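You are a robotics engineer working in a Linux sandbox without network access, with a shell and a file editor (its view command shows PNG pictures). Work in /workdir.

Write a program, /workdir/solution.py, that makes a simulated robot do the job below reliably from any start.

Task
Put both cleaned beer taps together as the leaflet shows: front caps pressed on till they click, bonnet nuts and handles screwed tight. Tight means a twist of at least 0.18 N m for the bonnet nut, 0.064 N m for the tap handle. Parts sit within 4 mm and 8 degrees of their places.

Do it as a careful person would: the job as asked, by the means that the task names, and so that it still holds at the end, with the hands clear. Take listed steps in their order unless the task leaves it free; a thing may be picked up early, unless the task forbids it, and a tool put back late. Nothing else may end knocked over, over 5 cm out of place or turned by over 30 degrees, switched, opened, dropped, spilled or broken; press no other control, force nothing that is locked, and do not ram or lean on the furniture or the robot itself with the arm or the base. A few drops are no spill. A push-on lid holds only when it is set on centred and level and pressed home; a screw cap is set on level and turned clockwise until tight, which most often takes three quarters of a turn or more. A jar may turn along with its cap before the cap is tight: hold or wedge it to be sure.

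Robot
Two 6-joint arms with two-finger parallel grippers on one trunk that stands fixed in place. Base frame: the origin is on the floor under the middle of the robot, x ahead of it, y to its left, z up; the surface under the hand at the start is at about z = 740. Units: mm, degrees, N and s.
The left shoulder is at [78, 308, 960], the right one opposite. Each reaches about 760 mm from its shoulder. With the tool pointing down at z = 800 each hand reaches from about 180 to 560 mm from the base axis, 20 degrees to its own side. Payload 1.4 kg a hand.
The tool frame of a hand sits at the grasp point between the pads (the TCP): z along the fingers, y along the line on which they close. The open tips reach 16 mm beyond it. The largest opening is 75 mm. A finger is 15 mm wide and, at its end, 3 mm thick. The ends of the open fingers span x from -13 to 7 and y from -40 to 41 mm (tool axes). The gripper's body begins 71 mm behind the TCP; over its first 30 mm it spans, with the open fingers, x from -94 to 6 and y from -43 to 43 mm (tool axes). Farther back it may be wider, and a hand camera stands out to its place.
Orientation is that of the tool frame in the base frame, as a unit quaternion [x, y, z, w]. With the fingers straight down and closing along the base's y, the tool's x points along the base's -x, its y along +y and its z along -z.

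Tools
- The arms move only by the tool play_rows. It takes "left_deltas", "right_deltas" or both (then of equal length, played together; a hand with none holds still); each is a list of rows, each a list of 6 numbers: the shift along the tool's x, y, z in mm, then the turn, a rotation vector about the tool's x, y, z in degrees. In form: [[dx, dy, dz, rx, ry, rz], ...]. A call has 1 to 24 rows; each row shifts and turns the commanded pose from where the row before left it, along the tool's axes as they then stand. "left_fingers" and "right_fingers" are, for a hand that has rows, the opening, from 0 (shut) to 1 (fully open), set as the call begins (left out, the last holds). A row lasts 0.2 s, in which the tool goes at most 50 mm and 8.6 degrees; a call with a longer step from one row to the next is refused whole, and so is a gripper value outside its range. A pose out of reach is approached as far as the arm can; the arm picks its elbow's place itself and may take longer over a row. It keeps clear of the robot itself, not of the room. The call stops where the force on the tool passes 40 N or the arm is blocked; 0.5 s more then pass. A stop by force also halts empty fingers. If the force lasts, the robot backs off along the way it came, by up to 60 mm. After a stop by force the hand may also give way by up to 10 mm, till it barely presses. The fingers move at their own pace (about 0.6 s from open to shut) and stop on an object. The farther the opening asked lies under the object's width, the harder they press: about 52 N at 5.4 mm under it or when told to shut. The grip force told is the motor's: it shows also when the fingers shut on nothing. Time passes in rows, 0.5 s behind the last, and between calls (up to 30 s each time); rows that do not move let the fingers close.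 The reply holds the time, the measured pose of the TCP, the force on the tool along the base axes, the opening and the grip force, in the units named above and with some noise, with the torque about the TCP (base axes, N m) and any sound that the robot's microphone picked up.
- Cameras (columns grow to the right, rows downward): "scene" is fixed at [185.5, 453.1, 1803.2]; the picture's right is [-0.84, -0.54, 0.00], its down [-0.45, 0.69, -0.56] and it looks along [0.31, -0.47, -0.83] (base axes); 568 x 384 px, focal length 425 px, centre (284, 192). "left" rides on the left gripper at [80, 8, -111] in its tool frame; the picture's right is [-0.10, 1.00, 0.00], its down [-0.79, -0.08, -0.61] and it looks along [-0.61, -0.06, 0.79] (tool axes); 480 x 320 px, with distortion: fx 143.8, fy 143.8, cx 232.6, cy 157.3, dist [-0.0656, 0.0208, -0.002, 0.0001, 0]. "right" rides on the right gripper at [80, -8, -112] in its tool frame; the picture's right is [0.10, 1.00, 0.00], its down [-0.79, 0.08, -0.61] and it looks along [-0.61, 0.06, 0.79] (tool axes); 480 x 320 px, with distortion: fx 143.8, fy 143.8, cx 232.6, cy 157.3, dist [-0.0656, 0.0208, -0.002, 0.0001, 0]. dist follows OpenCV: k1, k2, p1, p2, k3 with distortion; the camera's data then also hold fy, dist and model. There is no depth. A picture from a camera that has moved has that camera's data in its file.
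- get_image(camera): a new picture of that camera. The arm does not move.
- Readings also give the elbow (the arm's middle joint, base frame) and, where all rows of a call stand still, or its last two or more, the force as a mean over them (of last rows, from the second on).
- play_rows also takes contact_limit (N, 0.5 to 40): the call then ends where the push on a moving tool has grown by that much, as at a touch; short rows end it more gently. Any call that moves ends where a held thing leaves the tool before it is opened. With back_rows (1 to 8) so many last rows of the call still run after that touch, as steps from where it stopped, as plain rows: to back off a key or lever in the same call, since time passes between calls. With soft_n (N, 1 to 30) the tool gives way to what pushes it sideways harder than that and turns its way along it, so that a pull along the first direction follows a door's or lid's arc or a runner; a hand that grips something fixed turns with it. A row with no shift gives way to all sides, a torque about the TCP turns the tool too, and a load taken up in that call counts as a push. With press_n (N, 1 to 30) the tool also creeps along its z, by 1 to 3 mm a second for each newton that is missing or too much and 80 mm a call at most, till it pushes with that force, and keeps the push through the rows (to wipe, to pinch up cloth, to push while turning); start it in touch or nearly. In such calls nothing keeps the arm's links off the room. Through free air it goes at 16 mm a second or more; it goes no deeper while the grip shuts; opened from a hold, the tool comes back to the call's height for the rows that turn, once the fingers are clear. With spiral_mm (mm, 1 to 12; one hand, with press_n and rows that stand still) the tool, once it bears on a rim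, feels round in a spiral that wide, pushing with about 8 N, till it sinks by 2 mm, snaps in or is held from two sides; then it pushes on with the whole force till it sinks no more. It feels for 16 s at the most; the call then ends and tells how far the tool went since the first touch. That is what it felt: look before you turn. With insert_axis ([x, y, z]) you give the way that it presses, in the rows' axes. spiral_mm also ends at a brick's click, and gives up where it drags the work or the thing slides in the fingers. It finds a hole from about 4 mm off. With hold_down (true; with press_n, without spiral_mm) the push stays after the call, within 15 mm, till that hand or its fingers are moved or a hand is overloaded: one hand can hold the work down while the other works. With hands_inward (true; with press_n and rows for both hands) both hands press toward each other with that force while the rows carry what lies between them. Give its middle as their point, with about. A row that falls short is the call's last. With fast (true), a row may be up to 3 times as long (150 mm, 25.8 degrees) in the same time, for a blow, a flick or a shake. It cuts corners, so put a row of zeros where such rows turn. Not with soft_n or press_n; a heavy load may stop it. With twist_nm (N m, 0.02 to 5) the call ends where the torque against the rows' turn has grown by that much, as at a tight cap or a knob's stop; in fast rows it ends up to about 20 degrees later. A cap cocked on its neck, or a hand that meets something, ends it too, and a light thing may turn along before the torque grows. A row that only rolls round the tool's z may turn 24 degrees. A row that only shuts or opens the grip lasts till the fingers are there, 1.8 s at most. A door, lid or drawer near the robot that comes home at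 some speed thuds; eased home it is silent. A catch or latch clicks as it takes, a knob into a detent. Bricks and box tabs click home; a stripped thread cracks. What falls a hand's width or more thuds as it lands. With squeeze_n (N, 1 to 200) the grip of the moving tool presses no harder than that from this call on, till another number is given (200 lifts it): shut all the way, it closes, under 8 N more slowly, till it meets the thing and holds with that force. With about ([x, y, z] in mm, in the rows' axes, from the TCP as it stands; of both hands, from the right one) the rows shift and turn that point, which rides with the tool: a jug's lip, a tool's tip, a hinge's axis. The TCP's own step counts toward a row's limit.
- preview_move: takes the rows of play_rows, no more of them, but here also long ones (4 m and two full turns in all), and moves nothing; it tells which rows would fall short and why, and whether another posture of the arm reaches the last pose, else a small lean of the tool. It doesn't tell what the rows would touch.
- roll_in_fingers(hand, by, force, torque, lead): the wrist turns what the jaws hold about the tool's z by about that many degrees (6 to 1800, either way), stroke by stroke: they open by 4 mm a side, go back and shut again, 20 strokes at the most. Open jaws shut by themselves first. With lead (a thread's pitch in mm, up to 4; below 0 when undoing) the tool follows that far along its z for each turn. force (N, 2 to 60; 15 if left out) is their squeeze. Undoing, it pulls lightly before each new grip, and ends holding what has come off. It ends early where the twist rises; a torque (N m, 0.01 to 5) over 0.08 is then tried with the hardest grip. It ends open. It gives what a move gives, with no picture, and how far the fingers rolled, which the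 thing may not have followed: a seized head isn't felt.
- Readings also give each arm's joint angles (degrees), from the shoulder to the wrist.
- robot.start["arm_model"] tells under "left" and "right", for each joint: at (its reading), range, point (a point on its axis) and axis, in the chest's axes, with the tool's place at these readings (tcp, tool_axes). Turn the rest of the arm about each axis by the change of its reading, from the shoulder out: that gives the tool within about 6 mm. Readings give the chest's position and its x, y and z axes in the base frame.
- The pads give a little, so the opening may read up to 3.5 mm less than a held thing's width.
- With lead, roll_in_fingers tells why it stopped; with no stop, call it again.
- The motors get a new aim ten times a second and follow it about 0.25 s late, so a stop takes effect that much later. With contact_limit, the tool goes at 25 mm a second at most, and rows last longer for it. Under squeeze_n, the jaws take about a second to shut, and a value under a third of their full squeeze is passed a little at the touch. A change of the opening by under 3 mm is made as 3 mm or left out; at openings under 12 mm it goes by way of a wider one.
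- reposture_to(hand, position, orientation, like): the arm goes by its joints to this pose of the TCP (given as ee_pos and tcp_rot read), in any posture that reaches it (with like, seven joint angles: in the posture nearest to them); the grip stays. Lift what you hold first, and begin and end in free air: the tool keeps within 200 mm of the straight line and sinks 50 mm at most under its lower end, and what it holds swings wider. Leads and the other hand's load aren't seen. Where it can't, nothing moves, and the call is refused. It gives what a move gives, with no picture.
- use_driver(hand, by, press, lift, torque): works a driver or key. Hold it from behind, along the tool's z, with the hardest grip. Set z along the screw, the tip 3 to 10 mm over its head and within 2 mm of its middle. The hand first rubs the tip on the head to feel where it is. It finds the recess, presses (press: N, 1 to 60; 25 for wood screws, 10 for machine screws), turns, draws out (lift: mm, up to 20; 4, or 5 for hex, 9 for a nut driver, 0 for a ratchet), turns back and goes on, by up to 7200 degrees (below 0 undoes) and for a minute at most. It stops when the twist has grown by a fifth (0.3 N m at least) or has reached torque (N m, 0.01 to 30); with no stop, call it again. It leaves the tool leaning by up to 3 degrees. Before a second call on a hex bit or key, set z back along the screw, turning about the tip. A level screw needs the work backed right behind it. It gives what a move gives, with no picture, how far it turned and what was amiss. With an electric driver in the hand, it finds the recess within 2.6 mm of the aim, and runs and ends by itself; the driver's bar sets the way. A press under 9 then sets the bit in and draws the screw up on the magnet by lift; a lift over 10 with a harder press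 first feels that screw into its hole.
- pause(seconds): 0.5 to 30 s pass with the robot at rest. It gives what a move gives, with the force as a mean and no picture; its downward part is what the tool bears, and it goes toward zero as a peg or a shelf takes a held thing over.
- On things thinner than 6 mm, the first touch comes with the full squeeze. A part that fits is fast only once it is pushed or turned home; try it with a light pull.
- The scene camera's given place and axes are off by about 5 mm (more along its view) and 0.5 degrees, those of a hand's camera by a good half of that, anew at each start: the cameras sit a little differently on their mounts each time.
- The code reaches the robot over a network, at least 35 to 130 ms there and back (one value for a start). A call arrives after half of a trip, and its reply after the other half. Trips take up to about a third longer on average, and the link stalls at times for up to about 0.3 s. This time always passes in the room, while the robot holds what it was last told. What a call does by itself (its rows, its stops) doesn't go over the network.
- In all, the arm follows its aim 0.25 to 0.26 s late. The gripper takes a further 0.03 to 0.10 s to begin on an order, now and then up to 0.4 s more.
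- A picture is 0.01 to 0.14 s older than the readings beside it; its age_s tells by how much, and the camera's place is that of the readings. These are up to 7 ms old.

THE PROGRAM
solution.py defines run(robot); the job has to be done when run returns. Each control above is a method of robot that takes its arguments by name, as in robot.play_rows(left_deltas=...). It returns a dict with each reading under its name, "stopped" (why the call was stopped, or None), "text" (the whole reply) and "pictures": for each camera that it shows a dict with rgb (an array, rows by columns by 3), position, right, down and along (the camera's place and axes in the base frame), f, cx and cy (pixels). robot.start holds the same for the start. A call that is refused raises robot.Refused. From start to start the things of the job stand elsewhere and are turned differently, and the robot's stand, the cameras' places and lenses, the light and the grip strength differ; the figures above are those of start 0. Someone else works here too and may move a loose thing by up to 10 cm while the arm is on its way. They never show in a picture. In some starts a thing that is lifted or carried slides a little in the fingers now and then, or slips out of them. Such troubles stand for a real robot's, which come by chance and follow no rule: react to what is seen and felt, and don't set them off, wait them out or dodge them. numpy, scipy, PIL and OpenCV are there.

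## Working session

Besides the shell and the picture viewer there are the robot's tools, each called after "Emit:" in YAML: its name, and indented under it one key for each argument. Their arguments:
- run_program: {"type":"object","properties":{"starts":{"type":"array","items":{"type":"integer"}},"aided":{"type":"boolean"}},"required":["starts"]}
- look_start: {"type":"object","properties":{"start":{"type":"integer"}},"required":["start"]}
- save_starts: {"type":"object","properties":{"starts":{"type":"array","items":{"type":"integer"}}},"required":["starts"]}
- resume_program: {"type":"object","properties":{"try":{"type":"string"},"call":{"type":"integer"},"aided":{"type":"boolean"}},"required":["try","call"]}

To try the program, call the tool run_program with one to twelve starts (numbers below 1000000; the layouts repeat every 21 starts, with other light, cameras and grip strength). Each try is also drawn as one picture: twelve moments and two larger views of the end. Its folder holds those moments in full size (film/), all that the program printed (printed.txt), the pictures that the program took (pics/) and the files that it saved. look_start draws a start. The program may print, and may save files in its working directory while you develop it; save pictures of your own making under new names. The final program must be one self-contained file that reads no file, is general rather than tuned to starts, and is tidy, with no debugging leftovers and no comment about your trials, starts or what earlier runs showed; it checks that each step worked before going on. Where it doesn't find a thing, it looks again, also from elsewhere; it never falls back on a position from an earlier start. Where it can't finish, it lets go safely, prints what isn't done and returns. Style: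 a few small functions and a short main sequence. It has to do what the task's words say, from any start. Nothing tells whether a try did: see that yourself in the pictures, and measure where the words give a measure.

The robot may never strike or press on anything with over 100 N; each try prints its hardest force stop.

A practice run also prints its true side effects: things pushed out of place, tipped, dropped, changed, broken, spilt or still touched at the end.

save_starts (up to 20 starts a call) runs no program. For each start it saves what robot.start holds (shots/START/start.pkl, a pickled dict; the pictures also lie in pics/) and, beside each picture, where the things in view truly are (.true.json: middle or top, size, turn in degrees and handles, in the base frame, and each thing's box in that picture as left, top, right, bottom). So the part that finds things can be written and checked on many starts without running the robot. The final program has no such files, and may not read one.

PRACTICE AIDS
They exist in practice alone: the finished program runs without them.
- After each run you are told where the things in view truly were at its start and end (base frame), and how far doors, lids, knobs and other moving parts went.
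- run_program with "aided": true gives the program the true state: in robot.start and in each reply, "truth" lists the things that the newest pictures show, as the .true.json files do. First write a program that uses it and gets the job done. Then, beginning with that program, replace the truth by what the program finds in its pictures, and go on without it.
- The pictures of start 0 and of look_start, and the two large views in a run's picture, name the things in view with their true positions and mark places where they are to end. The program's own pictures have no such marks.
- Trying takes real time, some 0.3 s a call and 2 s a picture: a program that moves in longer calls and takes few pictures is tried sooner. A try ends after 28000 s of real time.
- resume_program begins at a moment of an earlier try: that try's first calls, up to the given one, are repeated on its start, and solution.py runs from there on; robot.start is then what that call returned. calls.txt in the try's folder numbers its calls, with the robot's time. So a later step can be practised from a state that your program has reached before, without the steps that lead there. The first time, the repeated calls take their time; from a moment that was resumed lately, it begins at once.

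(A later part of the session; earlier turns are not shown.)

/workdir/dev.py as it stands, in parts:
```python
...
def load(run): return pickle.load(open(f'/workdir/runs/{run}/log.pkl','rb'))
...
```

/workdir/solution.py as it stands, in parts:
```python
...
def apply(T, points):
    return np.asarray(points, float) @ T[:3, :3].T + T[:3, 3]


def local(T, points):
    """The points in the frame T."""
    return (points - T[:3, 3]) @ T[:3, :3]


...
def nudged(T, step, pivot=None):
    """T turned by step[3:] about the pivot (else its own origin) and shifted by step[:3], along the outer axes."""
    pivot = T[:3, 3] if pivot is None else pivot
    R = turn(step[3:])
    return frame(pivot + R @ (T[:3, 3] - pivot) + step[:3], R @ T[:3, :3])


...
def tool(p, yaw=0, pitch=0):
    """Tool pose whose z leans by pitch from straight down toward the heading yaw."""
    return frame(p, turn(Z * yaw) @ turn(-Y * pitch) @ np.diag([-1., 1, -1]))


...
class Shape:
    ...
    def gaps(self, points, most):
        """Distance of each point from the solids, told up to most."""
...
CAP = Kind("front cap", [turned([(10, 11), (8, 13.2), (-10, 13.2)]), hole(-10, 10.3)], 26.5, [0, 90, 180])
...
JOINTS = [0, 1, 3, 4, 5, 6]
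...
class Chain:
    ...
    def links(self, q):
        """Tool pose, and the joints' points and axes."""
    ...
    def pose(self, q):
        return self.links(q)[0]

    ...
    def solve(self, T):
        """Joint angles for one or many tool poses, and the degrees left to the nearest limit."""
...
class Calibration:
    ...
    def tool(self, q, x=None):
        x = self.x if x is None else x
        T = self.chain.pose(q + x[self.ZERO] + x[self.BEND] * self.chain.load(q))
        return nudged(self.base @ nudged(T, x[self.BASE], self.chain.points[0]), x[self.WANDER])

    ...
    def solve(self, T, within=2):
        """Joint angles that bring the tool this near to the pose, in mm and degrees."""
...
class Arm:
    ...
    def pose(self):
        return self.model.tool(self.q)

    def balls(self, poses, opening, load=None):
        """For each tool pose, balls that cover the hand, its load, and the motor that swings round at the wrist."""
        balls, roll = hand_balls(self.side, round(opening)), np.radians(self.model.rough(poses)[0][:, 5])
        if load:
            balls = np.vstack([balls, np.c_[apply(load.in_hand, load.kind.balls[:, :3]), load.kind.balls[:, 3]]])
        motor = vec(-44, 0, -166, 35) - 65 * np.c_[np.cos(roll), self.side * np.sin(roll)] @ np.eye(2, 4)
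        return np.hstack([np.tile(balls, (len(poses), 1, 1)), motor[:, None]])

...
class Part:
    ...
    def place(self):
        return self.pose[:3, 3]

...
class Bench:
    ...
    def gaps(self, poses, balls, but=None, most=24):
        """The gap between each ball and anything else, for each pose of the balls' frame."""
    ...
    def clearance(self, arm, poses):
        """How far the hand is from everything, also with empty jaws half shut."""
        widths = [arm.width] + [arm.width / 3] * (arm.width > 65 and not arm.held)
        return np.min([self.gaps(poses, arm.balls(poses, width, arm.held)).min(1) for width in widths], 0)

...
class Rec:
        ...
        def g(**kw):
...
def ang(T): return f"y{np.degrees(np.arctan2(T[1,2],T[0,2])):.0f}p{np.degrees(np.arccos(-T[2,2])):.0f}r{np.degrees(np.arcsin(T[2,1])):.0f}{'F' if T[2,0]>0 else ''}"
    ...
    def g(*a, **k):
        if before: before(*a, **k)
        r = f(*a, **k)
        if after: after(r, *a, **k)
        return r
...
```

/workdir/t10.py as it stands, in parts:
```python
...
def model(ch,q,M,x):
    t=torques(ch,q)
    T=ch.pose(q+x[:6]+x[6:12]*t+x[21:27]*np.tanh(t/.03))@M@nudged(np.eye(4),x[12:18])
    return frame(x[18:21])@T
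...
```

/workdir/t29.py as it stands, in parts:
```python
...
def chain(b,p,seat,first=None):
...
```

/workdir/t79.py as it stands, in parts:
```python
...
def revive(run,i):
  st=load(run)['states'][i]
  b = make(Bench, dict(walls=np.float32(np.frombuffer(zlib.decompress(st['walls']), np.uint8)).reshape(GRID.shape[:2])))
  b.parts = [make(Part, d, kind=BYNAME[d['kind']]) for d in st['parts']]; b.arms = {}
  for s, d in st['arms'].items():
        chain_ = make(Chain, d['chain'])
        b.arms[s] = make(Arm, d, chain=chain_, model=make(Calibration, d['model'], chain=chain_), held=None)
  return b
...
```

```bash
cd /workdir; export OMP_NUM_THREADS=1 OPENBLAS_NUM_THREADS=1; cat dev.py | head -40; cat t79.py | head -20; cat > t94.py <<'E'
import pickle,numpy as np
from dev import *
import solution as S
from solution import *
D=pickle.load(open('runs/036_start181/log.pkl','rb'))
st=D['states'][12]; b,steps=S.revive(st,None); a=b.arms[1]
np.set_printoptions(precision=0,suppress=True)
for n,name,kw,r in D['log']:
    if n in (1328,1329,1330,1331,1353,1354):
        q=np.array(r['left_joint angles'])[JOINTS]; T,p,ax=a.chain.links(q)
        print(n,q,r['left_ft_force']); print(apply(a.model.base,p[2:]).tolist().__repr__()[:0],apply(a.model.base,p[2:]).round().tolist(), a.model.tool(q)[:3,3])
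        print('   ',r['text'].splitlines()[-1][:300])
print(a.chain.limits)
E
python3 t94.py
```

```text
import pickle,numpy as np,cv2,glob,json,sys,time
np.set_printoptions(precision=2,suppress=True,linewidth=200)
def load(run): return pickle.load(open(f'/workdir/runs/{run}/log.pkl','rb'))
def use(*names,g=None):
    g=sys._getframe(1).f_globals if g is None else g
    for n in names: exec(compile(open(f'/workdir/src/{n}.py').read(),f'src/{n}.py','exec'),g)
def show(pic,items,sc=3,crop=None,flip=True,most=3000):
    """items: (shape,pose[,colour]) outlines over the picture"""
    im=np.clip(pic.rgb[...,::-1],0,255).astype(np.uint8)
    x0,y0,x1,y1=crop or (0,0,im.shape[1],im.shape[0])
    M=np.array([[1/sc,0,x0+.5/sc-.5],[0,1/sc,y0+.5/sc-.5]])
    im=cv2.warpAffine(im,M,(int((x1-x0)*sc),int((y1-y0)*sc)),flags=cv2.INTER_CUBIC|cv2.WARP_INVERSE_MAP)
    for it in items:
        o=pic.outline(it[0],it[1],most)
        for u in (o[1]-(x0,y0)+.5)*sc-.5: cv2.circle(im,tuple(int(round(a*8)) for a in u),3,it[2] if len(it)>2 else (0,0,255),-1,cv2.LINE_AA,3)
    return np.ascontiguousarray(im[::-1,::-1]) if flip else im
def around(pic,p,w,h=None):
    u=pic.pixels(np.array(p,float)).round().astype(int);h=h or w
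    return (u[0]-w,u[1]-h,u[0]+w,u[1]+h)
def label(im,t): cv2.putText(im,str(t),(3,14),0,.5,(0,255,255),1); return im
def sheet(ims,cols,out='/workdir/pics/a.png'):
    from mont import mont
    mont(ims,out,1,cols)
def pics(run,tag=None,side=None,g=None):
    g=sys._getframe(1).f_globals if g is None else g
    D=load(run);out=[]
    for n in D['notes']:
        if n[1]=='pic' and tag in(None,n[3]) and side in(None,n[2]):
            r=D['log'][n[0]-1][2];p=g['Picture'](r['pictures'][n[2]]);p.given=p.pose;p.pose=n[4];p.tool=n[5];p.width=n[6];p.note=n;p.truth=r.get('truth');p.side=n[2];p.tag=n[3];p.run=run
            p.screens=[(g['gripper'](round(p.width)),p.tool,1)];out.append(p)
    return out
def ortho(pic,O,u,v,ur,vr,sc=6,step=10,gain=None):
    """view of plane O+a*u+b*v, a right, b up, with grid"""
    a=ur[0]+(np.arange(int((ur[1]-ur[0])*sc))+.5)/sc;b=vr[1]-(np.arange(int((vr[1]-vr[0])*sc))+.5)/sc
    P=np.array(O,float)+a[None,:,None]*np.array(u,float)+b[:,None,None]*np.array(v,float)
    uv=pic.pixels(P).astype(np.float32)
    im=cv2.remap(pic.rgb[...,::-1],uv,None,cv2.INTER_LANCZOS4)
    im=(np.clip(im/255,0,1)**(gain or .7)*255).astype(np.uint8)
    for A in range(int(np.ceil(ur[0]/step))*step,int(ur[1])+1,step):
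        x=int(round((A-ur[0])*sc));cv2.putText(im,str(A),(x-10,im.shape[0]-3),0,.35,(0,255,255),1)
from t29 import *
import zlib
def make(c, d, **k):
        o = c.__new__(c); o.__dict__.update(d, **k); return o
BYNAME={k.name:k for k in STOCK}
def revive(run,i):
  st=load(run)['states'][i]
  b = make(Bench, dict(walls=np.float32(np.frombuffer(zlib.decompress(st['walls']), np.uint8)).reshape(GRID.shape[:2])))
  b.parts = [make(Part, d, kind=BYNAME[d['kind']]) for d in st['parts']]; b.arms = {}
  for s, d in st['arms'].items():
        chain_ = make(Chain, d['chain'])
        b.arms[s] = make(Arm, d, chain=chain_, model=make(Calibration, d['model'], chain=chain_), held=None)
  return b
if __name__=='__main__':
  b=revive('033_start129',0)
  p=min([q for q in b.parts if q.kind is WASHER],key=lambda q:norm(q.place-(35,86,12)))
  print(p.pose.round(2),p.misses)
  sp=free_spots(b,p,LEFT)
  for pose in (p.pose,frame(p.place),p.pose@spin(Z*2),p.pose@spin(Z*4)):
   for m in (0,1,2):Traceback (most recent call last):
  File "/workdir/t94.py", line 10, in <module>
    q=np.array(r['left_joint angles'])[JOINTS]; T,p,ax=a.chain.links(q)
               ~^^^^^^^^^^^^^^^^^^^^^
KeyError: 'left_joint angles'
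```

```bash
cd /workdir; export OMP_NUM_THREADS=1 OPENBLAS_NUM_THREADS=1; sed -i "s/if n in (1328,1329,1330,1331,1353,1354):/if n in (1327,1329,1330,1331,1353,1354) and 'left_joint angles' in r:/" t94.py; python3 t94.py
```

```text
1327 [23. 54. 79. 72. 64. 58.] [1.5, -0.2, -0.4]
 [[-242.0, 210.0, 376.0], [-37.0, 126.0, 255.0], [-32.0, 124.0, 171.0], [-83.0, 128.0, 158.0]] [-164.   68.   76.]
    stops so far: 3, the hardest at 59 N
1329 [24. 54. 86. 63. 64. 62.] [0.2, 0.3, -0.2]
 [[-244.0, 203.0, 374.0], [-58.0, 121.0, 225.0], [-51.0, 118.0, 142.0], [-102.0, 123.0, 128.0]] [-181.   63.   45.]
    stops so far: 3, the hardest at 59 N
1330 [24. 60. 72. 77. 64. 58.] [-6.3, 4.8, 3.4]
 [[-231.0, 197.0, 352.0], [-27.0, 107.0, 234.0], [-28.0, 107.0, 150.0], [-80.0, 113.0, 141.0]] [-168.   60.   63.]
    stops so far: 3, the hardest at 59 N
1331 [24. 61. 68. 84. 65. 57.] [5.6, -1.7, 0.2]
 [[-227.0, 197.0, 347.0], [-19.0, 105.0, 238.0], [-26.0, 108.0, 154.0], [-78.0, 115.0, 149.0]] [-172.   64.   76.]
    stopped in row 3 (left hand): the arm was blocked (forearm on something outside); the commanded pose is now the measured one
1353 [24. 64. 64. 92. 64. 62.] [-10.0, 6.2, 4.7]
 [[-222.0, 193.0, 334.0], [-13.0, 99.0, 230.0], [-29.0, 106.0, 148.0], [-81.0, 113.0, 149.0]] [-180.   62.   84.]
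    stops so far: 4, the hardest at 59 N
1354 [24. 64. 64. 92. 64. 60.] [-4.7, 1.8, 2.1]
 [[-222.0, 194.0, 335.0], [-12.0, 102.0, 230.0], [-28.0, 109.0, 148.0], [-80.0, 115.0, 150.0]] [-180.   65.   86.]
    stopped in row 2 (left hand): the arm was blocked (forearm on something outside); the commanded pose is now the measured one
[[-148.  -88.    2.  -88.    2. -118.]
 [ 173.  118.  175.   88.  178.  118.]]
```

```bash
cd /workdir; export OMP_NUM_THREADS=1 OPENBLAS_NUM_THREADS=1; tail -60 runs/036_start182/dev.txt | grep -v 'None stops so far' | cut -c1-250 | head -45
```

```text
323 612s   plan 5.2 left w16 y-40p45r0
344 643s   grasp 14.4 [-90.8 52.9 10.3]
347 646s   picked [-91.5 53.0 3.1] T[-89 50 38]y91t2 Gerr [2.2 0.0 0.8 -0.0 -0.8 0.0]
349 649s    SLID [-3.1 0.5 -1.8 -0.0 -0.3 0.0] [-2.1 59.1 196.2] T[-4 58 196]y104t6
354 654s   aim [0.3 -0.2 0.1 -0.1 0.1 0.1] 0.60 [-2.0 59.5 173.6] T[-4 59 173]y104t6 y-30p52r-0
357 669s   in [0.4 -0.3 0.6]
361 673s   check T[0 58 130]y104t0 0.59 [-0.1 -0.1 -0.9]
361 673s #5 put_on left bonnet nut
368 687s   inspect bonnet nut sure [-31.6 251.7 23.3] [-0.01 0.01 1.00] 0.56 T[-31 251 21]y-85t0
368 687s   plan 3.7 left w32.5 y-11p41r-1
380 705s   grasp 31.2 [-32.3 250.9 23.8]
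383 708s   picked [-32.1 251.0 22.1] T[-31 252 50]y-85t0 Gerr [-0.4 0.0 0.3 0.0 -0.4 -0.0]
394 721s   aim [-0.1 -0.3 -1.3 0.6 0.2 0.4] 0.54 [-1.0 58.5 159.2] T[-1 58 159]y-104t6 y-30p46r0
397 735s   in [-0.8 0.2 -0.1]
401 739s   check T[0 58 133]y-104t0 0.43 [-0.5 -0.8 -0.6]
401 739s #6 put_on right piston
401 739s   plan 4.4 right w11 y8p39r6
414 760s   grasp 10.1 [-139.7 -240.6 29.3]
417 763s   picked [-130.5 -240.0 28.5] T[-129 -241 57]y-90t5 Gerr [0.9 0.0 0.3 -0.0 0.1 -0.0]
417 763s DROP right piston [-130.2 -240.2 57.8]
419 766s TROUBLE injected 0.60 [0.4 0.0 0.0]
454 828s survey handle[13 -240 57]0.70 badge[12 260 48]0.67 piston[-128 -239 27]0.59 badge[13 -340 48]0.60 lever[-59 -240 47]0.47 handle[16 330 22]0.65 collar[-118 -63 6]0.62 nut[-59 -349 22]0.56 washer[-73 -116 6]0.66 cap[80 -159 9]0.52 collar[-74 4
454 828s   plan 4.6 right w11 y14p38r10
468 859s   grasp 10.1 [-138.2 -240.2 28.0]
470 862s   picked [-128.3 -239.8 27.5] T[-127 -240 58]y-89t6 Gerr [0.3 0.0 0.4 -0.0 0.2 0.0]
484 878s   aim [-1.7 -0.0 0.1 -0.1 0.1 -0.1] 0.48 [-59.8 -58.0 99.8] T[-61 -59 99]y-90t10 y0p45r-0
487 891s   in [-2.4 0.6 -0.5]
490 895s #7 g right piston
500 912s TROUBLE the piston is not at its stop 0.66 [1.0 -0.3 -0.3]
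512 930s   pushed T[-4 -58 99]y-91t0
512 930s #8 put_on right front cap
519 941s   inspect front cap sure [81.5 -157.5 8.8] [-0.01 0.01 -1.00] 0.55 T[80 -159 10]y177t180
519 941s   plan inf None
519 941s TROUBLE no way to take the front cap 0.43 [-0.0 0.0 0.0]
527 957s   inspect front cap sure [80.0 -158.6 10.1] [0.01 -0.01 -1.00] 0.56 T[80 -159 10]y177t180
527 957s   plan inf None
527 957s TROUBLE no way to take the front cap 0.40 [0.0 -0.1 0.0]
535 973s   inspect front cap sure [79.3 -158.5 9.6] [-0.03 -0.02 -1.00] 0.54 T[80 -159 10]y177t180
535 973s   plan inf None
535 973s TROUBLE no way to take the front cap 0.40 [0.6 0.1 -0.3]
543 990s   inspect front cap sure [79.4 -159.1 10.4] [-0.00 -0.00 -1.00] 0.52 T[80 -159 10]y177t180
543 990s   plan inf None
543 990s TROUBLE no way to take the front cap 0.42 [0.1 -0.2 0.1]
551 1007s   inspect front cap sure [78.6 -159.4 10.2] [-0.03 -0.03 -1.00] 0.52 T[80 -159 10]y177t180
551 1007s   plan inf None
```

```bash
cd /workdir; export OMP_NUM_THREADS=1 OPENBLAS_NUM_THREADS=1; grep -n -m3 'cap\[' runs/036_start182/dev.txt | cut -c1-400; grep -n 'DROP\|TROUBLE' runs/036_start182/dev.txt | cut -c1-120 | head; python3 - <<'E'
import pickle
D=pickle.load(open('runs/036_start182/log.pkl','rb'))
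O=D['O'];print(O)
last=None
for n,name,kw,r in D['log']:
    if 'truth' in r:
        for t in r['truth']:
            if t['name']=='front cap' and t['centre'][1]-O[1]<0:
                c=(t['centre']-O).round()
                if last is None or abs(c-last).max()>3: print(n,c,t.get('tilt')); last=c
E
```

```text
1:34 58s survey handle[12 -240 58]0.71 badge[12 260 48]0.64 badge[12 -340 48]0.61 piston[-130 -239 28]0.54 piston[-131 359 29]0.61 lever[-60 -240 48]0.47 lever[-60 360 49]0.41 washer[-72 -117 6]0.64 nut[-33 251 23]0.59 handle[16 330 22]0.52 nut[-58 -349 22]0.48 collar[-97 -77 6]0.57 collar[-74 469 6]0.57 washer[-92 54 6]0.59 cap[-91 265 24]0.49 cap[-147 -314 23]0.45
26:184 318s survey handle[12 -240 57]0.68 badge[12 260 48]0.66 badge[12 -340 48]0.62 piston[-129 -241 27]0.57 lever[-60 -240 48]0.49 handle[17 331 21]0.62 nut[-32 251 22]0.63 nut[-59 -348 22]0.55 collar[-97 -78 5]0.60 cap[-147 -313 24]0.52 washer[-73 -116 5]0.59 washer[-92 55 6]0.57 collar[-74 468 6]0.61 lever[-145 248 15]0.45
33:242 449s survey handle[12 -240 58]0.72 badge[12 260 48]0.65 badge[12 -340 48]0.62 piston[-130 -240 29]0.57 lever[-60 -240 48]0.50 handle[16 330 22]0.62 washer[-92 54 6]0.69 nut[-32 251 21]0.57 washer[-72 -116 5]0.66 nut[-58 -349 22]0.57 collar[-97 -77 6]0.58 cap[-147 -313 24]0.47 collar[-73 468 6]0.54 lever[-224 72 8]0.40
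24:147 253s DROP left ball lever [-50.8 261.1 117.4]
25:150 257s TROUBLE injected 0.62 [-0.1 0.0 0.1]
32:207 386s TROUBLE stopped in row 10 (left hand): the held thing left the tool; the commanded pose is now the measured 
64:417 763s DROP right piston [-130.2 -240.2 57.8]
65:419 766s TROUBLE injected 0.60 [0.4 0.0 0.0]
73:500 912s TROUBLE the piston is not at its stop 0.66 [1.0 -0.3 -0.3]
78:519 941s TROUBLE no way to take the front cap 0.43 [-0.0 0.0 0.0]
81:527 957s TROUBLE no way to take the front cap 0.40 [0.0 -0.1 0.0]
84:535 973s TROUBLE no way to take the front cap 0.40 [0.6 0.1 -0.3]
87:543 990s TROUBLE no way to take the front cap 0.42 [0.1 -0.2 0.1]
[505. -50. 740.]
1 [-147. -313.   23.] 90
316 [  80. -159.   10.] 180
316 [-147. -313.   23.] 90
317 [  80. -159.   10.] 180
317 [-147. -313.   23.] 90
318 [  80. -159.   10.] 180
318 [-147. -313.   23.] 90
319 [  80. -159.   10.] 180
319 [-147. -313.   23.] 90
320 [  80. -159.   10.] 180
320 [-147. -313.   23.] 90
321 [  80. -159.   10.] 180
321 [-147. -313.   23.] 90
322 [  80. -159.   10.] 180
322 [-147. -313.   23.] 90
323 [  80. -159.   10.] 180
323 [-147. -313.   23.] 90
324 [  80. -159.   10.] 180
324 [-147. -313.   23.] 90
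325 [  80. -159.   10.] 180
325 [-147. -313.   23.] 90
326 [  80. -159.   10.] 180
326 [-147. -313.   23.] 90
327 [  80. -159.   10.] 180
327 [-147. -313.   23.] 90
328 [  80. -159.   10.] 180
328 [-147. -313.   23.] 90
329 [  80. -159.   10.] 180
329 [-147. -313.   23.] 90
330 [  80. -159.   10.] 180
330 [-147. -313.   23.] 90
331 [  80. -159.   10.] 180
331 [-147. -313.   23.] 90
332 [  80. -159.   10.] 180
332 [-147. -313.   23.] 90
333 [  80. -159.   10.] 180
333 [-147. -313.   23.] 90
334 [  80. -159.   10.] 180
334 [-147. -313.   23.] 90
335 [  80. -159.   10.] 180
335 [-147. -313.   23.] 90
336 [  80. -159.   10.] 180
336 [-147. -313.   23.] 90
337 [  80. -159.   10.] 180
337 [-147. -313.   23.] 90
338 [  80. -159.   10.] 180
338 [-147. -313.   23.] 90
339 [  80. -159.   10.] 180
339 [-147. -313.   23.] 90
340 [  80. -159.   10.] 180
340 [-147. -313.   23.] 90
341 [  80. -159.   10.] 180
341 [-147. -313.   23.] 90
342 [  80. -159.   10.] 180
342 [-147. -313.   23.] 90
343 [  80. -159.   10.] 180
343 [-147. -313.   23.] 90
344 [  80. -159.   10.] 180
344 [-147. -313.   23.] 90
345 [  80. -159.   10.] 180
345 [-147. -313.   23.] 90
346 [  80. -159.   10.] 180
346 [-147. -313.   23.] 90
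347 [  80. -159.   10.] 180
347 [-147. -313.   23.] 90
348 [  80. -159.   10.] 180
348 [-147. -313.   23.] 90
349 [  80. -159.   10.] 180
349 [-147. -313.   23.] 90
350 [  80. -159.   10.] 180
350 [-147. -313.   23.] 90
351 [  80. -159.   10.] 180
351 [-147. -313.   23.] 90
352 [  80. -159.   10.] 180
352 [-147. -313.   23.] 90
353 [  80. -159.   10.] 180
353 [-147. -313.   23.] 90
354 [  80. -159.   10.] 180
354 [-147. -313.   23.] 90
355 [  80. -159.   10.] 180
355 [-147. -313.   23.] 90
356 [  80. -159.   10.] 180
356 [-147. -313.   23.] 90
357 [  80. -159.   10.] 180
357 [-147. -313.   23.] 90
358 [  80. -159.   10.] 180
358 [-147. -313.   23.] 90
359 [  80. -159.   10.] 180
359 [-147. -313.   23.] 90
360 [  80. -159.   10.] 180
360 [-147. -313.   23.] 90
361 [  80. -159.   10.] 180
361 [-147. -313.   23.] 90
362 [  80. -159.   10.] 180
362 [-147. -313.   23.] 90
363 [  80. -159.   10.] 180
363 [-147. -313.   23.] 90
364 [  80. -159.   10.] 180
364 [-147. -313.   23.] 90
365 [  80. -159.   10.] 180
365 [-147. -313.   23.] 90
366 [  80. -159.   10.] 180
366 [-147. -313.   23.] 90
367 [  80. -159.   10.] 180
367 [-147. -313.   23.] 90
368 [  80. -159.   10.] 180
368 [-147. -313.   23.] 90
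369 [  80. -159.   10.] 180
369 [-147. -313.   23.] 90
370 [  80. -159.   10.] 180
370 [-147. -313.   23.] 90
371 [  80. -159.   10.] 180
371 [-147. -313.   23.] 90
372 [  80. -159.   10.] 180
372 [-147. -313.   23.] 90
373 [  80. -159.   10.] 180
373 [-147. -313.   23.] 90
374 [  80. -159.   10.] 180
374 [-147. -313.   23.] 90
375 [  80. -159.   10.] 180
375 [-147. -313.   23.] 90
376 [  80. -159.   10.] 180
376 [-147. -313.   23.] 90
377 [  80. -159.   10.] 180
377 [-147. -313.   23.] 90
378 [  80. -159.   10.] 180
378 [-147. -313.   23.] 90
379 [  80. -159.   10.] 180
379 [-147. -313.   23.] 90
380 [  80. -159.   10.] 180
380 [-147. -313.   23.] 90
381 [  80. -159.   10.] 180
381 [-147. -313.   23.] 90
382 [  80. -159.   10.] 180
382 [-147. -313.   23.] 90
383 [  80. -159.   10.] 180
383 [-147. -313.   23.] 90
384 [  80. -159.   10.] 180
384 [-147. -313.   23.] 90
385 [  80. -159.   10.] 180
385 [-147. -313.   23.] 90
386 [  80. -159.   10.] 180
386 [-147. -313.   23.] 90
387 [  80. -159.   10.] 180
387 [-147. -313.   23.] 90
388 [  80. -159.   10.] 180
388 [-147. -313.   23.] 90
389 [  80. -159.   10.] 180
389 [-147. -313.   23.] 90
390 [  80. -159.   10.] 180
390 [-147. -313.   23.] 90
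391 [  80. -159.   10.] 180
391 [-147. -313.   23.] 90
392 [  80. -159.   10.] 180
392 [-147. -313.   23.] 90
393 [  80. -159.   10.] 180
393 [-147. -313.   23.] 90
394 [  80. -159.   10.] 180
394 [-147. -313.   23.] 90
395 [  80. -159.   10.] 180
395 [-147. -313.   23.] 90
396 [  80. -159.   10.] 180
396 [-147. -313.   23.] 90
397 [  80. -159.   10.] 180
397 [-147. -313.   23.] 90
398 [  80. -159.   10.] 180
398 [-147. -313.   23.] 90
399 [  80. -159.   10.] 180
399 [-147. -313.   23.] 90
400 [  80. -159.   10.] 180
400 [-147. -313.   23.] 90
401 [  80. -159.   10.] 180
401 [-147. -313.   23.] 90
402 [  80. -159.   10.] 180
402 [-147. -313.   23.] 90
403 [  80. -159.   10.] 180
403 [-147. -313.   23.] 90
404 [  80. -159.   10.] 180
404 [-147. -313.   23.] 90
405 [  80. -159.   10.] 180
405 [-147. -313.   23.] 90
406 [  80. -159.   10.] 180
406 [-147. -313.   23.] 90
407 [  80. -159.   10.] 180
407 [-147. -313.   23.] 90
408 [  80. -159.   10.] 180
408 [-147. -313.   23.] 90
409 [  80. -159.   10.] 180
409 [-147. -313.   23.] 90
410 [  80. -159.   10.] 180
410 [-147. -313.   23.] 90
411 [  80. -159.   10.] 180
411 [-147. -313.   23.] 90
412 [  80. -159.   10.] 180
412 [-147. -313.   23.] 90
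413 [  80. -159.   10.] 180
413 [-147. -313.   23.] 90
414 [  80. -159.   10.] 180
414 [-147. -313.   23.] 90
415 [  80. -159.   10.] 180
415 [-147. -313.   23.] 90
416 [  80. -159.   10.] 180
416 [-147. -313.   23.] 90
417 [  80. -159.   10.] 180
417 [-147. -313.   23.] 90
418 [  80. -159.   10.] 180
418 [-147. -313.   23.] 90
419 [  80. -159.   10.] 180
419 [-147. -313.   23.] 90
420 [  80. -159.   10.] 180
420 [-147. -313.   23.] 90
421 [  80. -159.   10.] 180
421 [-147. -313.   23.] 90
422 [  80. -159.   10.] 180
422 [-147. -313.   23.] 90
423 [  80. -159.   10.] 180
423 [-147. -313.   23.] 90
424 [  80. -159.   10.] 180
424 [-147. -313.   23.] 90
425 [  80. -159.   10.] 180
425 [-147. -313.   23.] 90
426 [  80. -159.   10.] 180
426 [-147. -313.   23.] 90
427 [  80. -159.   10.] 180
427 [-147. -313.   23.] 90
428 [  80. -159.   10.] 180
428 [-147. -313.   23.] 90
429 [  80. -159.   10.] 180
429 [-147. -313.   23.] 90
430 [  80. -159.   10.] 180
430 [-147. -313.   23.] 90
431 [  80. -159.   10.] 180
431 [-147. -313.   23.] 90
432 [  80. -159.   10.] 180
432 [-147. -313.   23.] 90
433 [  80. -159.   10.] 180
433 [-147. -313.   23.] 90
434 [  80. -159.   10.] 180
434 [-147. -313.   23.] 90
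435 [  80. -159.   10.] 180
435 [-147. -313.   23.] 90
436 [  80. -159.   10.] 180
436 [-147. -313.   23.] 90
437 [  80. -159.   10.] 180
437 [-147. -313.   23.] 90
438 [  80. -159.   10.] 180
438 [-147. -313.   23.] 90
439 [  80. -159.   10.] 180
439 [-147. -313.   23.] 90
440 [  80. -159.   10.] 180
440 [-147. -313.   23.] 90
441 [  80. -159.   10.] 180
441 [-147. -313.   23.] 90
442 [  80. -159.   10.] 180
442 [-147. -313.   23.] 90
443 [  80. -159.   10.] 180
443 [-147. -313.   23.] 90
444 [  80. -159.   10.] 180
444 [-147. -313.   23.] 90
445 [  80. -159.   10.] 180
445 [-147. -313.   23.] 90
446 [  80. -159.   10.] 180
446 [-147. -313.   23.] 90
447 [  80. -159.   10.] 180
447 [-147. -313.   23.] 90
448 [  80. -159.   10.] 180
448 [-147. -313.   23.] 90
449 [  80. -159.   10.] 180
449 [-147. -313.   23.] 90
450 [  80. -159.   10.] 180
450 [-147. -313.   23.] 90
451 [  80. -159.   10.] 180
451 [-147. -313.   23.] 90
452 [  80. -159.   10.] 180
452 [-147. -313.   23.] 90
453 [  80. -159.   10.] 180
453 [-147. -313.   23.] 90
454 [  80. -159.   10.] 180
454 [-147. -313.   23.] 90
455 [  80. -159.   10.] 180
455 [-147. -313.   23.] 90
456 [  80. -159.   10.] 180
456 [-147. -313.   23.] 90
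457 [  80. -159.   10.] 180
457 [-147. -313.   23.] 90
458 [  80. -159.   10.] 180
458 [-147. -313.   23.] 90
459 [  80. -159.   10.] 180
459 [-147. -313.   23.] 90
460 [  80. -159.   10.] 180
460 [-147. -313.   23.] 90
461 [  80. -159.   10.] 180
461 [-147. -313.   23.] 90
462 [  80. -159.   10.] 180
462 [-147. -313.   23.] 90
463 [  80. -159.   10.] 180
463 [-147. -313.   23.] 90
464 [  80. -159.   10.] 180
464 [-147. -313.   23.] 90
465 [  80. -159.   10.] 180
465 [-147. -313.   23.] 90
466 [  80. -159.   10.] 180
466 [-147. -313.   23.] 90
467 [  80. -159.   10.] 180
467 [-147. -313.   23.] 90
468 [  80. -159.   10.] 180
468 [-147. -313.   23.] 90
469 [  80. -159.   10.] 180
469 [-147. -313.   23.] 90
470 [  80. -159.   10.] 180
470 [-147. -313.   23.] 90
471 [  80. -159.   10.] 180
471 [-147. -313.   23.] 90
472 [  80. -159.   10.] 180
472 [-147. -313.   23.] 90
473 [  80. -159.   10.] 180
473 [-147. -313.   23.] 90
474 [  80. -159.   10.] 180
474 [-147. -313.   23.] 90
475 [  80. -159.   10.] 180
475 [-147. -313.   23.] 90
476 [  80. -159.   10.] 180
476 [-147. -313.   23.] 90
477 [  80. -159.   10.] 180
477 [-147. -313.   23.] 90
478 [  80. -159.   10.] 180
478 [-147. -313.   23.] 90
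479 [  80. -159.   10.] 180
479 [-147. -313.   23.] 90
480 [  80. -159.   10.] 180
480 [-147. -313.   23.] 90
481 [  80. -159.   10.] 180
481 [-147. -313.   23.] 90
482 [  80. -159.   10.] 180
482 [-147. -313.   23.] 90
483 [  80. -159.   10.] 180
483 [-147. -313.   23.] 90
484 [  80. -159.   10.] 180
484 [-147. -313.   23.] 90
485 [  80. -159.   10.] 180
485 [-147. -313.   23.] 90
486 [  80. -159.   10.] 180
486 [-147. -313.   23.] 90
487 [  80. -159.   10.] 180
487 [-147. -313.   23.] 90
488 [  80. -159.   10.] 180
488 [-147. -313.   23.] 90
489 [  80. -159.   10.] 180
489 [-147. -313.   23.] 90
490 [  80. -159.   10.] 180
490 [-147. -313.   23.] 90
491 [  80. -159.   10.] 180
491 [-147. -313.   23.] 90
492 [  80. -159.   10.] 180
492 [-147. -313.   23.] 90
493 [  80. -159.   10.] 180
493 [-147. -313.   23.] 90
494 [  80. -159.   10.] 180
494 [-147. -313.   23.] 90
495 [  80. -159.   10.] 180
495 [-147. -313.   23.] 90
496 [  80. -159.   10.] 180
496 [-147. -313.   23.] 90
497 [  80. -159.   10.] 180
497 [-147. -313.   23.] 90
498 [  80. -159.   10.] 180
498 [-147. -313.   23.] 90
499 [  80. -159.   10.] 180
499 [-147. -313.   23.] 90
500 [  80. -159.   10.] 180
500 [-147. -313.   23.] 90
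501 [  80. -159.   10.] 180
501 [-147. -313.   23.] 90
502 [  80. -159.   10.] 180
502 [-147. -313.   23.] 90
503 [  80. -159.   10.] 180
503 [-147. -313.   23.] 90
504 [  80. -159.   10.] 180
504 [-147. -313.   23.] 90
505 [  80. -159.   10.] 180
505 [-147. -313.   23.] 90
506 [  80. -159.   10.] 180
506 [-147. -313.   23.] 90
507 [  80. -159.   10.] 180
507 [-147. -313.   23.] 90
508 [  80. -159.   10.] 180
508 [-147. -313.   23.] 90
509 [  80. -159.   10.] 180
509 [-147. -313.   23.] 90
510 [  80. -159.   10.] 180
510 [-147. -313.   23.] 90
511 [  80. -159.   10.] 180
511 [-147. -313.   23.] 90
512 [  80. -159.   10.] 180
512 [-147. -313.   23.] 90
513 [  80. -159.   10.] 180
513 [-147. -313.   23.] 90
514 [  80. -159.   10.] 180
514 [-147. -313.   23.] 90
515 [  80. -159.   10.] 180
515 [-147. -313.   23.] 90
516 [  80. -159.   10.] 180
516 [-147. -313.   23.] 90
517 [  80. -159.   10.] 180
517 [-147. -313.   23.] 90
518 [  80. -159.   10.] 180
518 [-147. -313.   23.] 90
519 [  80. -159.   10.] 180
519 [-147. -313.   23.] 90
520 [  80. -159.   10.] 180
520 [-147. -313.   23.] 90
521 [  80. -159.   10.] 180
521 [-147. -313.   23.] 90
522 [  80. -159.   10.] 180
522 [-147. -313.   23.] 90
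523 [  80. -159.   10.] 180
523 [-147. -313.   23.] 90
524 [  80. -159.   10.] 180
524 [-147. -313.   23.] 90
525 [  80. -159.   10.] 180
525 [-147. -313.   23.] 90
526 [  80. -159.   10.] 180
526 [-147. -313.   23.] 90
527 [  80. -159.   10.] 180
527 [-147. -313.   23.] 90
528 [  80. -159.   10.] 180
528 [-147. -313.   23.] 90
529 [  80. -159.   10.] 180
529 [-147. -313.   23.] 90
530 [  80. -159.   10.] 180
530 [-147. -313.   23.] 90
531 [  80. -159.   10.] 180
531 [-147. -313.   23.] 90
532 [  80. -159.   10.] 180
532 [-147. -313.   23.] 90
533 [  80. -159.   10.] 180
533 [-147. -313.   23.] 90
534 [  80. -159.   10.] 180
534 [-147. -313.   23.] 90
535 [  80. -159.   10.] 180
535 [-147. -313.   23.] 90
536 [  80. -159.   10.] 180
536 [-147. -313.   23.] 90
537 [  80. -159.   10.] 180
537 [-147. -313.   23.] 90
538 [  80. -159.   10.] 180
538 [-147. -313.   23.] 90
539 [  80. -159.   10.] 180
539 [-147. -313.   23.] 90
540 [  80. -159.   10.] 180
540 [-147. -313.   23.] 90
541 [  80. -159.   10.] 180
541 [-147. -313.   23.] 90
542 [  80. -159.   10.] 180
542 [-147. -313.   23.] 90
543 [  80. -159.   10.] 180
543 [-147. -313.   23.] 90
544 [  80. -159.   10.] 180
544 [-147. -313.   23.] 90
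545 [  80. -159.   10.] 180
545 [-147. -313.   23.] 90
546 [  80. -159.   10.] 180
546 [-147. -313.   23.] 90
547 [  80. -159.   10.] 180
547 [-147. -313.   23.] 90
548 [  80. -159.   10.] 180
548 [-147. -313.   23.] 90
549 [  80. -159.   10.] 180
549 [-147. -313.   23.] 90
550 [  80. -159.   10.] 180
550 [-147. -313.   23.] 90
551 [  80. -159.   10.] 180
551 [-147. -313.   23.] 90
552 [  80. -159.   10.] 180
552 [-147. -313.   23.] 90
553 [  80. -159.   10.] 180
553 [-147. -313.   23.] 90
554 [  80. -159.   10.] 180
554 [-147. -313.   23.] 90
555 [  80. -159.   10.] 180
555 [-147. -313.   23.] 90
556 [  80. -159.   10.] 180
556 [-147. -313.   23.] 90
557 [  80. -159.   10.] 180
557 [-147. -313.   23.] 90
558 [  80. -159.   10.] 180
558 [-147. -313.   23.] 90
559 [  80. -159.   10.] 180
559 [-147. -313.   23.] 90
560 [  80. -159.   10.] 180
560 [-147. -313.   23.] 90
561 [  80. -159.   10.] 180
561 [-147. -313.   23.] 90
562 [  80. -159.   10.] 180
562 [-147. -313.   23.] 90
563 [  80. -159.   10.] 180
563 [-147. -313.   23.] 90
564 [  80. -159.   10.] 180
564 [-147. -313.   23.] 90
565 [  80. -159.   10.] 180
565 [-147. -313.   23.] 90
566 [  80. -159.   10.] 180
566 [-147. -313.   23.] 90
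567 [  80. -159.   10.] 180
567 [-147. -313.   23.] 90
568 [  80. -159.   10.] 180
568 [-147. -313.   23.] 90
569 [  80. -159.   10.] 180
569 [-147. -313.   23.] 90
570 [  80. -159.   10.] 180
570 [-147. -313.   23.] 90
571 [  80. -159.   10.] 180
571 [-147. -313.   23.] 90
572 [  80. -159.   10.] 180
572 [-147. -313.   23.] 90
573 [  80. -159.   10.] 180
573 [-147. -313.   23.] 90
574 [  80. -159.   10.] 180
574 [-147. -313.   23.] 90
575 [  80. -159.   10.] 180
575 [-147. -313.   23.] 90
576 [  80. -159.   10.] 180
576 [-147. -313.   23.] 90
577 [  80. -159.   10.] 180
577 [-147. -313.   23.] 90
578 [  80. -159.   10.] 180
578 [-147. -313.   23.] 90
579 [  80. -159.   10.] 180
579 [-147. -313.   23.] 90
580 [  80. -159.   10.] 180
580 [-147. -313.   23.] 90
581 [  80. -159.   10.] 180
581 [-147. -313.   23.] 90
582 [  80. -159.   10.] 180
582 [-147. -313.   23.] 90
583 [  80. -159.   10.] 180
583 [-147. -313.   23.] 90
584 [  80. -159.   10.] 180
584 [-147. -313.   23.] 90
585 [  80. -159.   10.] 180
585 [-147. -313.   23.] 90
586 [  80. -159.   10.] 180
586 [-147. -313.   23.] 90
587 [  80. -159.   10.] 180
587 [-147. -313.   23.] 90
```

```bash
cd /workdir; sed -n '10,57p' runs/036_start182/dev.txt | cut -c1-170; python3 - <<'E'
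import pickle
D=pickle.load(open('runs/036_start182/log.pkl','rb'))
O=D['O'];seen=[]
for n,name,kw,r in D['log']:
    for t in r.get('truth',[]):
        if t['name']=='front cap':
            c=(t['centre']-O).round()
            if not any(abs(c-s).max()<4 for s in seen): seen.append(c); n>95 and print(n,c,t.get('tilt'))
E
```

```text
86 162s   pushed T[-4 58 99]y-89t0
86 162s #2 put_on left front cap
93 174s   inspect front cap sure [-90.6 264.3 24.0] [-0.88 0.48 -0.00] 0.50 T[-91 265 23]y-118t90
93 174s   plan 4.4 left w26.5 y-26p45r3
108 194s   grasp 25.9 [-96.1 267.4 23.9]
110 196s   picked [-90.9 263.9 24.0] T[-88 264 54]y-118t90 Gerr [-0.5 0.0 1.0 0.0 -0.5 -0.0]
118 205s   aim [-0.8 -0.4 -0.2 -1.0 0.1 -0.3] 0.52 [-43.3 57.7 102.0] T[-45 57 102]y-89t84 y-2p41r-1
120 216s   in [1.3 0.4 -0.4]
125 224s    ! play_rows None heard: snap
132 232s   check T[-32 58 100]y-90t90 0.54 [-0.0 -0.1 -0.1]
132 232s #3 put_on left ball lever
132 232s   plan 4.0 left w8 y-20p45r-0
144 248s   grasp 6.7 [-59.3 358.8 69.6]
146 251s   picked [-60.1 360.0 47.2] T[-60 359 77]y-90t1 Gerr [0.6 0.0 0.0 -0.0 -0.0 0.0]
147 253s DROP left ball lever [-50.8 261.1 117.4]
150 257s TROUBLE injected 0.62 [-0.1 0.0 0.1]
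184 318s survey handle[12 -240 57]0.68 badge[12 260 48]0.66 badge[12 -340 48]0.62 piston[-129 -241 27]0.57 lever[-60 -240 48]0.49 handle[17 331 21]0.62 nut[-32 251 22]0.6
191 356s   inspect ball lever sure [-144.5 248.2 15.4] [-0.50 0.86 -0.13] 0.39 T[-145 249 17]y56t95
191 356s   plan 29.6 left w8 y-69p8r-1 DETOUR [-205 0 7][-0.7 0.7 -0.1]
203 376s   grasp 6.7 [-156.4 265.9 19.9]
205 378s   picked [-144.9 247.7 15.6] T[-144 248 49]y52t95 Gerr [1.1 0.0 -0.2 -0.0 -1.3 -0.0]
206 385s    ! play_rows stopped in row 10 (left hand): the held thing left the tool; the commanded pose is now the measured one stopped in row 10 (left hand): the held th
207 386s TROUBLE stopped in row 10 (left hand): the held thing left the tool; the commanded pose is now the measured one 0.65 [-0.3 0.7 -0.0]
242 449s survey handle[12 -240 58]0.72 badge[12 260 48]0.65 badge[12 -340 48]0.62 piston[-130 -240 29]0.57 lever[-60 -240 48]0.50 handle[16 330 22]0.62 washer[-92 54 6]0.
251 491s   inspect ball lever sure [-223.9 70.8 7.6] [-0.23 0.97 -0.08] 0.51 T[-224 72 7]y-162t95
251 491s   plan 11.0 right w8 y-48p28r-14F
273 526s   grasp 6.0 [-228.6 93.4 14.8]
275 528s   picked [-223.5 71.6 7.7] T[-220 73 38]y-160t95 Gerr [-0.1 0.0 1.8 -0.0 0.8 -0.0]
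297 559s   aim [-0.4 1.0 -1.1 0.4 0.5 0.8] 0.59 [-0.1 58.8 141.4] T[1 57 144]y29t0 y-19p71r-0
308 584s   slot [60] [-0.2 59.7 132.4] T[0 58 132]y87t2
309 586s   in [0.5 1.8 0.6]
313 590s   check T[0 58 130]y88t0 0.55 [0.7 -0.8 -0.5]
313 590s #4 put_on left ball washer
316 603s    ! play_rows None heard: pop, thud
323 612s   inspect ball washer sure [-89.3 54.4 6.1] [-0.01 -0.00 1.00] 0.67 Tbrass collar[-98 -77 6]y-19t0
323 612s   plan 5.2 left w16 y-40p45r0
344 643s   grasp 14.4 [-90.8 52.9 10.3]
347 646s   picked [-91.5 53.0 3.1] T[-89 50 38]y91t2 Gerr [2.2 0.0 0.8 -0.0 -0.8 0.0]
349 649s    SLID [-3.1 0.5 -1.8 -0.0 -0.3 0.0] [-2.1 59.1 196.2] T[-4 58 196]y104t6
354 654s   aim [0.3 -0.2 0.1 -0.1 0.1 0.1] 0.60 [-2.0 59.5 173.6] T[-4 59 173]y104t6 y-30p52r-0
357 669s   in [0.4 -0.3 0.6]
361 673s   check T[0 58 130]y104t0 0.59 [-0.1 -0.1 -0.9]
361 673s #5 put_on left bonnet nut
368 687s   inspect bonnet nut sure [-31.6 251.7 23.3] [-0.01 0.01 1.00] 0.56 T[-31 251 21]y-85t0
368 687s   plan 3.7 left w32.5 y-11p41r-1
380 705s   grasp 31.2 [-32.3 250.9 23.8]
383 708s   picked [-32.1 251.0 22.1] T[-31 252 50]y-85t0 Gerr [-0.4 0.0 0.3 0.0 -0.4 -0.0]
394 721s   aim [-0.1 -0.3 -1.3 0.6 0.2 0.4] 0.54 [-1.0 58.5 159.2] T[-1 58 159]y-104t6 y-30p46r0
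110 [-88. 264.  54.] 90
111 [-62.  56. 104.] 84
114 [-47.  58. 101.] 84
119 [-37.  58. 101.] 84
120 [-33.  58. 100.] 90
316 [  80. -159.   10.] 180
```

```bash
cd /workdir; export OMP_NUM_THREADS=1 OPENBLAS_NUM_THREADS=1; cat t81.py | head -20; python3 t81.py 036_start182 308 320 | cut -c1-220
```

```text
"""t81.py RUN a b : calls"""
from dev import *
D=load(sys.argv[1]);O=D['O']
for l in D['log']:
    if int(sys.argv[2])<=l[0]<=int(sys.argv[3]):
        r=l[3];n='left' if ('left_deltas' in l[2] or l[2].get('hand')=='left' or l[2].get('camera')=='left') else 'right'
        if l[1]=='get_image':
            print(l[0],'pic',*[f"{t['name'].split()[-1]}{(np.array(t['centre'])-O).round()}y{t['yaw']:.0f}t{t.get('tilt',0):.0f}" for t in r.get('truth',[]) if len(sys.argv)>4 and sys.argv[4] in t['name']]);continue
        print(l[0],l[1][:4],n[0],len(l[2].get(n+'_deltas',[])),(np.array(r[n+'_ee_pos'])-O).round(1),np.array(r[n+'_ft_force']).round(),r[n+'_gripper_width'],[x for x in r['text'].splitlines() if 'heard' in x] or '')
308 play r 12 [ -6.   45.4 148.7] [-0. -1.  0.] 6.0 
309 play r 6 [ -5.4  45.4 146.6] [-0.  1.  0.] 6.0 
310 repo r 0 [ -5.5  46.  146.9] [-0. -1.  0.] 6.0 
311 play r 1 [ -5.3  45.8 146.9] [ 1.  0. -0.] 18.0 
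312 play r 9 [-33.4  21.5 159.1] [ 0.  0. -0.] 18.0 
313 pic
314 play r 24 [-269.9 -500.7  250.5] [ 1.  1. -2.] 18.0 
315 play r 2 [-269.9 -500.4  250.5] [ 0. -1.  0.] 18.0 
316 play l 24 [-78.9 -11.3  61.1] [-3.  3.  1.] 74.9 ['heard: pop, thud']
317 play l 1 [-78.9 -11.4  61.5] [ 0. -1. -1.] 74.9 
318 pic
319 play l 19 [-103.8  -60.1   60.4] [-5.  5.  0.] 74.9 
320 pic
```

```bash
cd /workdir; export OMP_NUM_THREADS=1 OPENBLAS_NUM_THREADS=1; cat > t95.py <<'E'
import pickle,numpy as np
from dev import *
import solution as S
from solution import *
D=load('036_start182')
st=D['states'][4]; b,steps=S.revive(st,None); a=b.arms[1]
log={l[0]:l for l in D['log']}
print([(p.kind.name,p.place.round().tolist(),p.fitted) for p in b.parts if p.fitted])
print('start',a.pose[:3,3], S.ang(a.pose), a.width, a.exit)
T=a.command
cap=[p for p in b.parts if p.fitted and p.kind is CAP][0]
for row in log[316][2]['left_deltas']:
    row=np.array(row); T=nudged(T,(row.reshape(2,3)@T[:3,:3].T).ravel())
    q=a.chain.solve(T)[0]+a.SAG; P=a.model.tool(q); balls=a.balls(P[None],75)[0]
    pts=apply(P,balls[:,:3]); g=cap.kind.shape.gaps(local(cap.pose,pts),200)-balls[:,3]; _,p,_=a.chain.links(q); p=apply(a.model.base,p)
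    print(P[:3,3].round(),S.ang(P),q.round(),round(g.min()),balls[g.argmin()].round(),round(b.clearance(a,P[None])[0]),p[3].round(),p[4].round())
E
python3 t95.py
```

```text
[('piston', [-4.0, 58.0, 100.0], True), ('front cap', [-33.0, 58.0, 100.0], True), ('ball lever', [0.0, 58.0, 130.0], True)]
start [-181.71  478.07  297.89] y37p24r7 74.9 None
[-246.  499.  263.] y33p24r3 [-36. -19. 115.  58.  90. -12.] 158 [ -44.    0. -220.   42.] 24 [-294.  463.  503.] [-239.  503.  454.]
[-211.  488.  276.] y35p24r5 [-28. -13. 108.  60.  94.  -8.] 158 [ -44.    0. -220.   42.] 24 [-257.  451.  516.] [-198.  482.  466.]
[-177.  477.  288.] y38p24r8 [-21.  -6.  99.  62.  98.  -6.] 158 [ -44.    0. -220.   42.] 24 [-219.  438.  528.] [-157.  461.  477.]
[-168.  474.  284.] y38p24r8 [-19.  -5. 100.  60.  99.  -5.] 158 [ -44.    0. -220.   42.] 24 [-214.  434.  523.] [-151.  456.  472.]
[-155.  467.  276.] y36p25r8 [-17.  -5. 101.  57.  99.  -4.] 158 [ -44.    0. -220.   42.] 24 [-205.  427.  514.] [-141.  447.  465.]
[-137.  457.  265.] y34p27r9 [-14.  -3. 103.  53. 100.  -4.] 158 [ -44.    0. -220.   42.] 24 [-195.  416.  502.] [-128.  433.  454.]
[-117.  442.  252.] y31p29r9 [-10.  -1. 105.  48. 101.  -2.] 158 [ -44.    0. -220.   42.] 24 [-183.  401.  486.] [-114.  413.  440.]
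[-95. 421. 236.] y28p31r9 [ -6.   0. 107.  42. 102.  -1.] 158 [ -44.    0. -220.   42.] 24 [-172.  381.  467.] [-100.  389.  424.]
[-74. 394. 219.] y24p34r10 [ -1.   3. 110.  35. 103.   1.] 158 [ -44.    0. -220.   42.] 24 [-162.  358.  446.] [-89. 359. 405.]
[-56. 361. 199.] y20p36r10 [  4.   5. 113.  27. 105.   2.] 158 [ -44.    0. -220.   42.] 24 [-157.  330.  422.] [-82. 324. 385.]
[-42. 324. 180.] y16p39r9 [ 10.   8. 116.  19. 107.   4.] 158 [ -44.    0. -220.   42.] 24 [-156.  301.  398.] [-81. 287. 364.]
[-35. 283. 160.] y11p42r9 [ 16.  10. 119.  10. 108.   6.] 158 [ -44.    0. -220.   42.] 24 [-161.  270.  372.] [-86. 248. 342.]
[-35. 241. 141.] y6p45r8 [ 22.  13. 122.   2. 110.   8.] 125 [ -2. -48. -57.  12.] 24 [-171.  241.  347.] [-98. 211. 321.]
[-41. 199. 124.] y1p48r7 [ 28.  16. 125.  -7. 111.  10.] 84 [ -1. -44. -37.   9.] 24 [-187.  214.  323.] [-116.  176.  300.]
[-53. 161. 108.] y-4p51r6 [ 34.  18. 128. -15. 113.  11.] 47 [-10. -40. -10.   4.] 24 [-205.  192.  301.] [-138.  146.  282.]
[-70. 127.  95.] y-9p53r4 [ 39.  20. 131. -22. 114.  13.] 28 [ -8. -39.   8.   2.] 24 [-226.  174.  281.] [-163.  121.  265.]
[-89.  99.  84.] y-13p56r3 [ 44.  23. 133. -29. 116.  15.] 41 [ -2. -38.  15.   1.] 24 [-248.  160.  264.] [-189.  102.  251.]
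[-109.   75.   75.] y-17p58r1 [ 49.  25. 136. -36. 117.  16.] 59 [-2. 38. 15.  1.] 24 [-268.  151.  250.] [-213.   88.  240.]
[-121.   59.   68.] y-19p59r0 [ 52.  27. 137. -40. 118.  17.] 60 [-14.  40.   0.   3.] 24 [-280.  144.  238.] [-228.   78.  230.]
[-94.  45.  67.] y-21p60r-0 [ 50.  31. 131. -41. 115.  14.] 32 [-22.  40. -10.   4.] 24 [-257.  134.  232.] [-203.   70.  228.]
[-82.  41.  59.] y-21p60r-0 [ 49.  34. 128. -42. 114.  14.] 24 [-22.  40. -10.   4.] 24 [-247.  129.  224.] [-191.   66.  220.]
[-75.  39.  54.] y-21p60r-0 [ 48.  36. 127. -42. 114.  13.] 18 [-31.  42. -22.   6.] 18 [-240.  127.  218.] [-184.   64.  215.]
[-73.  39.  52.] y-21p60r-0 [ 48.  36. 126. -42. 113.  13.] 17 [-31.  42. -22.   6.] 17 [-238.  126.  217.] [-182.   64.  213.]
[-73.  39.  52.] y-21p60r-0 [ 48.  36. 126. -42. 113.  13.] 17 [-31.  42. -22.   6.] 17 [-238.  126.  217.] [-182.   64.  213.]
```

```bash
cd /workdir; export OMP_NUM_THREADS=1 OPENBLAS_NUM_THREADS=1; python3 - <<'E'
from dev import *
D=load('036_start182');O=D['O']
for l in D['log']:
    if 238<=l[0]<=316 and l[1]!='get_image' and ('left_deltas' in l[2] or l[2].get('hand')=='left' or l[0] in (255,260,314)):
        r=l[3];print(l[0],l[1][:4],len(l[2].get('left_deltas',[])),(np.array(r['left_ee_pos'])-O).round(),np.round(r['left_joint angles']),round(r['time_s'],1),r['stopped'],[x[:200] for x in r['text'].splitlines() if not x.startswith(('left_','right_','time','chest'))])
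E
```

```text
244 play 24 [-227.   57.   72.] [ 46.  16.   0. 135.  -4.  64. -37.] 483.4 None ["left joints allow a turn about the tool's z of: [40.0, -160.0]"]
245 play 4 [-233.   52.   69.] [ 47.  16.   0. 136.  -6.  64. -37.] 484.8 None ["left joints allow a turn about the tool's z of: [40.0, -160.0]"]
247 repo 0 [-232.   52.   69.] [ 47.  16.   0. 136.  -6.  64. -37.] 485.9 None []
248 play 13 [-190.    6.   84.] [ 54.  31.   0. 102.  24.  91.   2.] 489.1 None ["left joints allow a turn about the tool's z of: [120.0, -120.0]"]
250 play 11 [-213.   33.   73.] [ 58.  22.   0. 123.   5. 106.  22.] 491.3 None ["left hand out of reach, approached as far as the arm can: row 6 (row 6: the arm would meet the robot's body; short by 6.0 mm and 3.0 degrees)", "left joints allow a turn about the tool's z of: [100.0, 0.0]"]
253 play 24 [-173.  481.  314.] [-21.  -7.   0.  96.  64.  97.  -6.] 498.7 None ["left joints allow a turn about the tool's z of: [110.0, -130.0]"]
254 play 3 [-180.  481.  305.] [-21.  -7.   0.  98.  64.  97.  -6.] 500.0 None ["left joints allow a turn about the tool's z of: [120.0, -130.0]"]
255 play 0 [-180.  482.  305.] [-21.  -7.   0.  98.  64.  97.  -6.] 505.6 None ["right joints allow a turn about the tool's z of: [150.0, -90.0]"]
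260 repo 0 [-180.  482.  305.] [-21.  -7.   0.  98.  64.  97.  -6.] 510.9 None []
276 play 10 [-181.  482.  303.] [-22.  -7.   0.  98.  64.  97.  -6.] 530.8 None ["left joints allow a turn about the tool's z of: [110.0, -130.0]"]
314 play 0 [-181.  483.  304.] [-22.  -7.   0.  98.  64.  97.  -6.] 596.0 None ["right joints allow a turn about the tool's z of: [150.0, -90.0]"]
316 play 24 [-79. -11.  61.] [ 49.  38.   0. 115. -28. 107.   9.] 602.6 None ["left joints allow a turn about the tool's z of: [130.0, -110.0]", 'heard: pop, thud']
```

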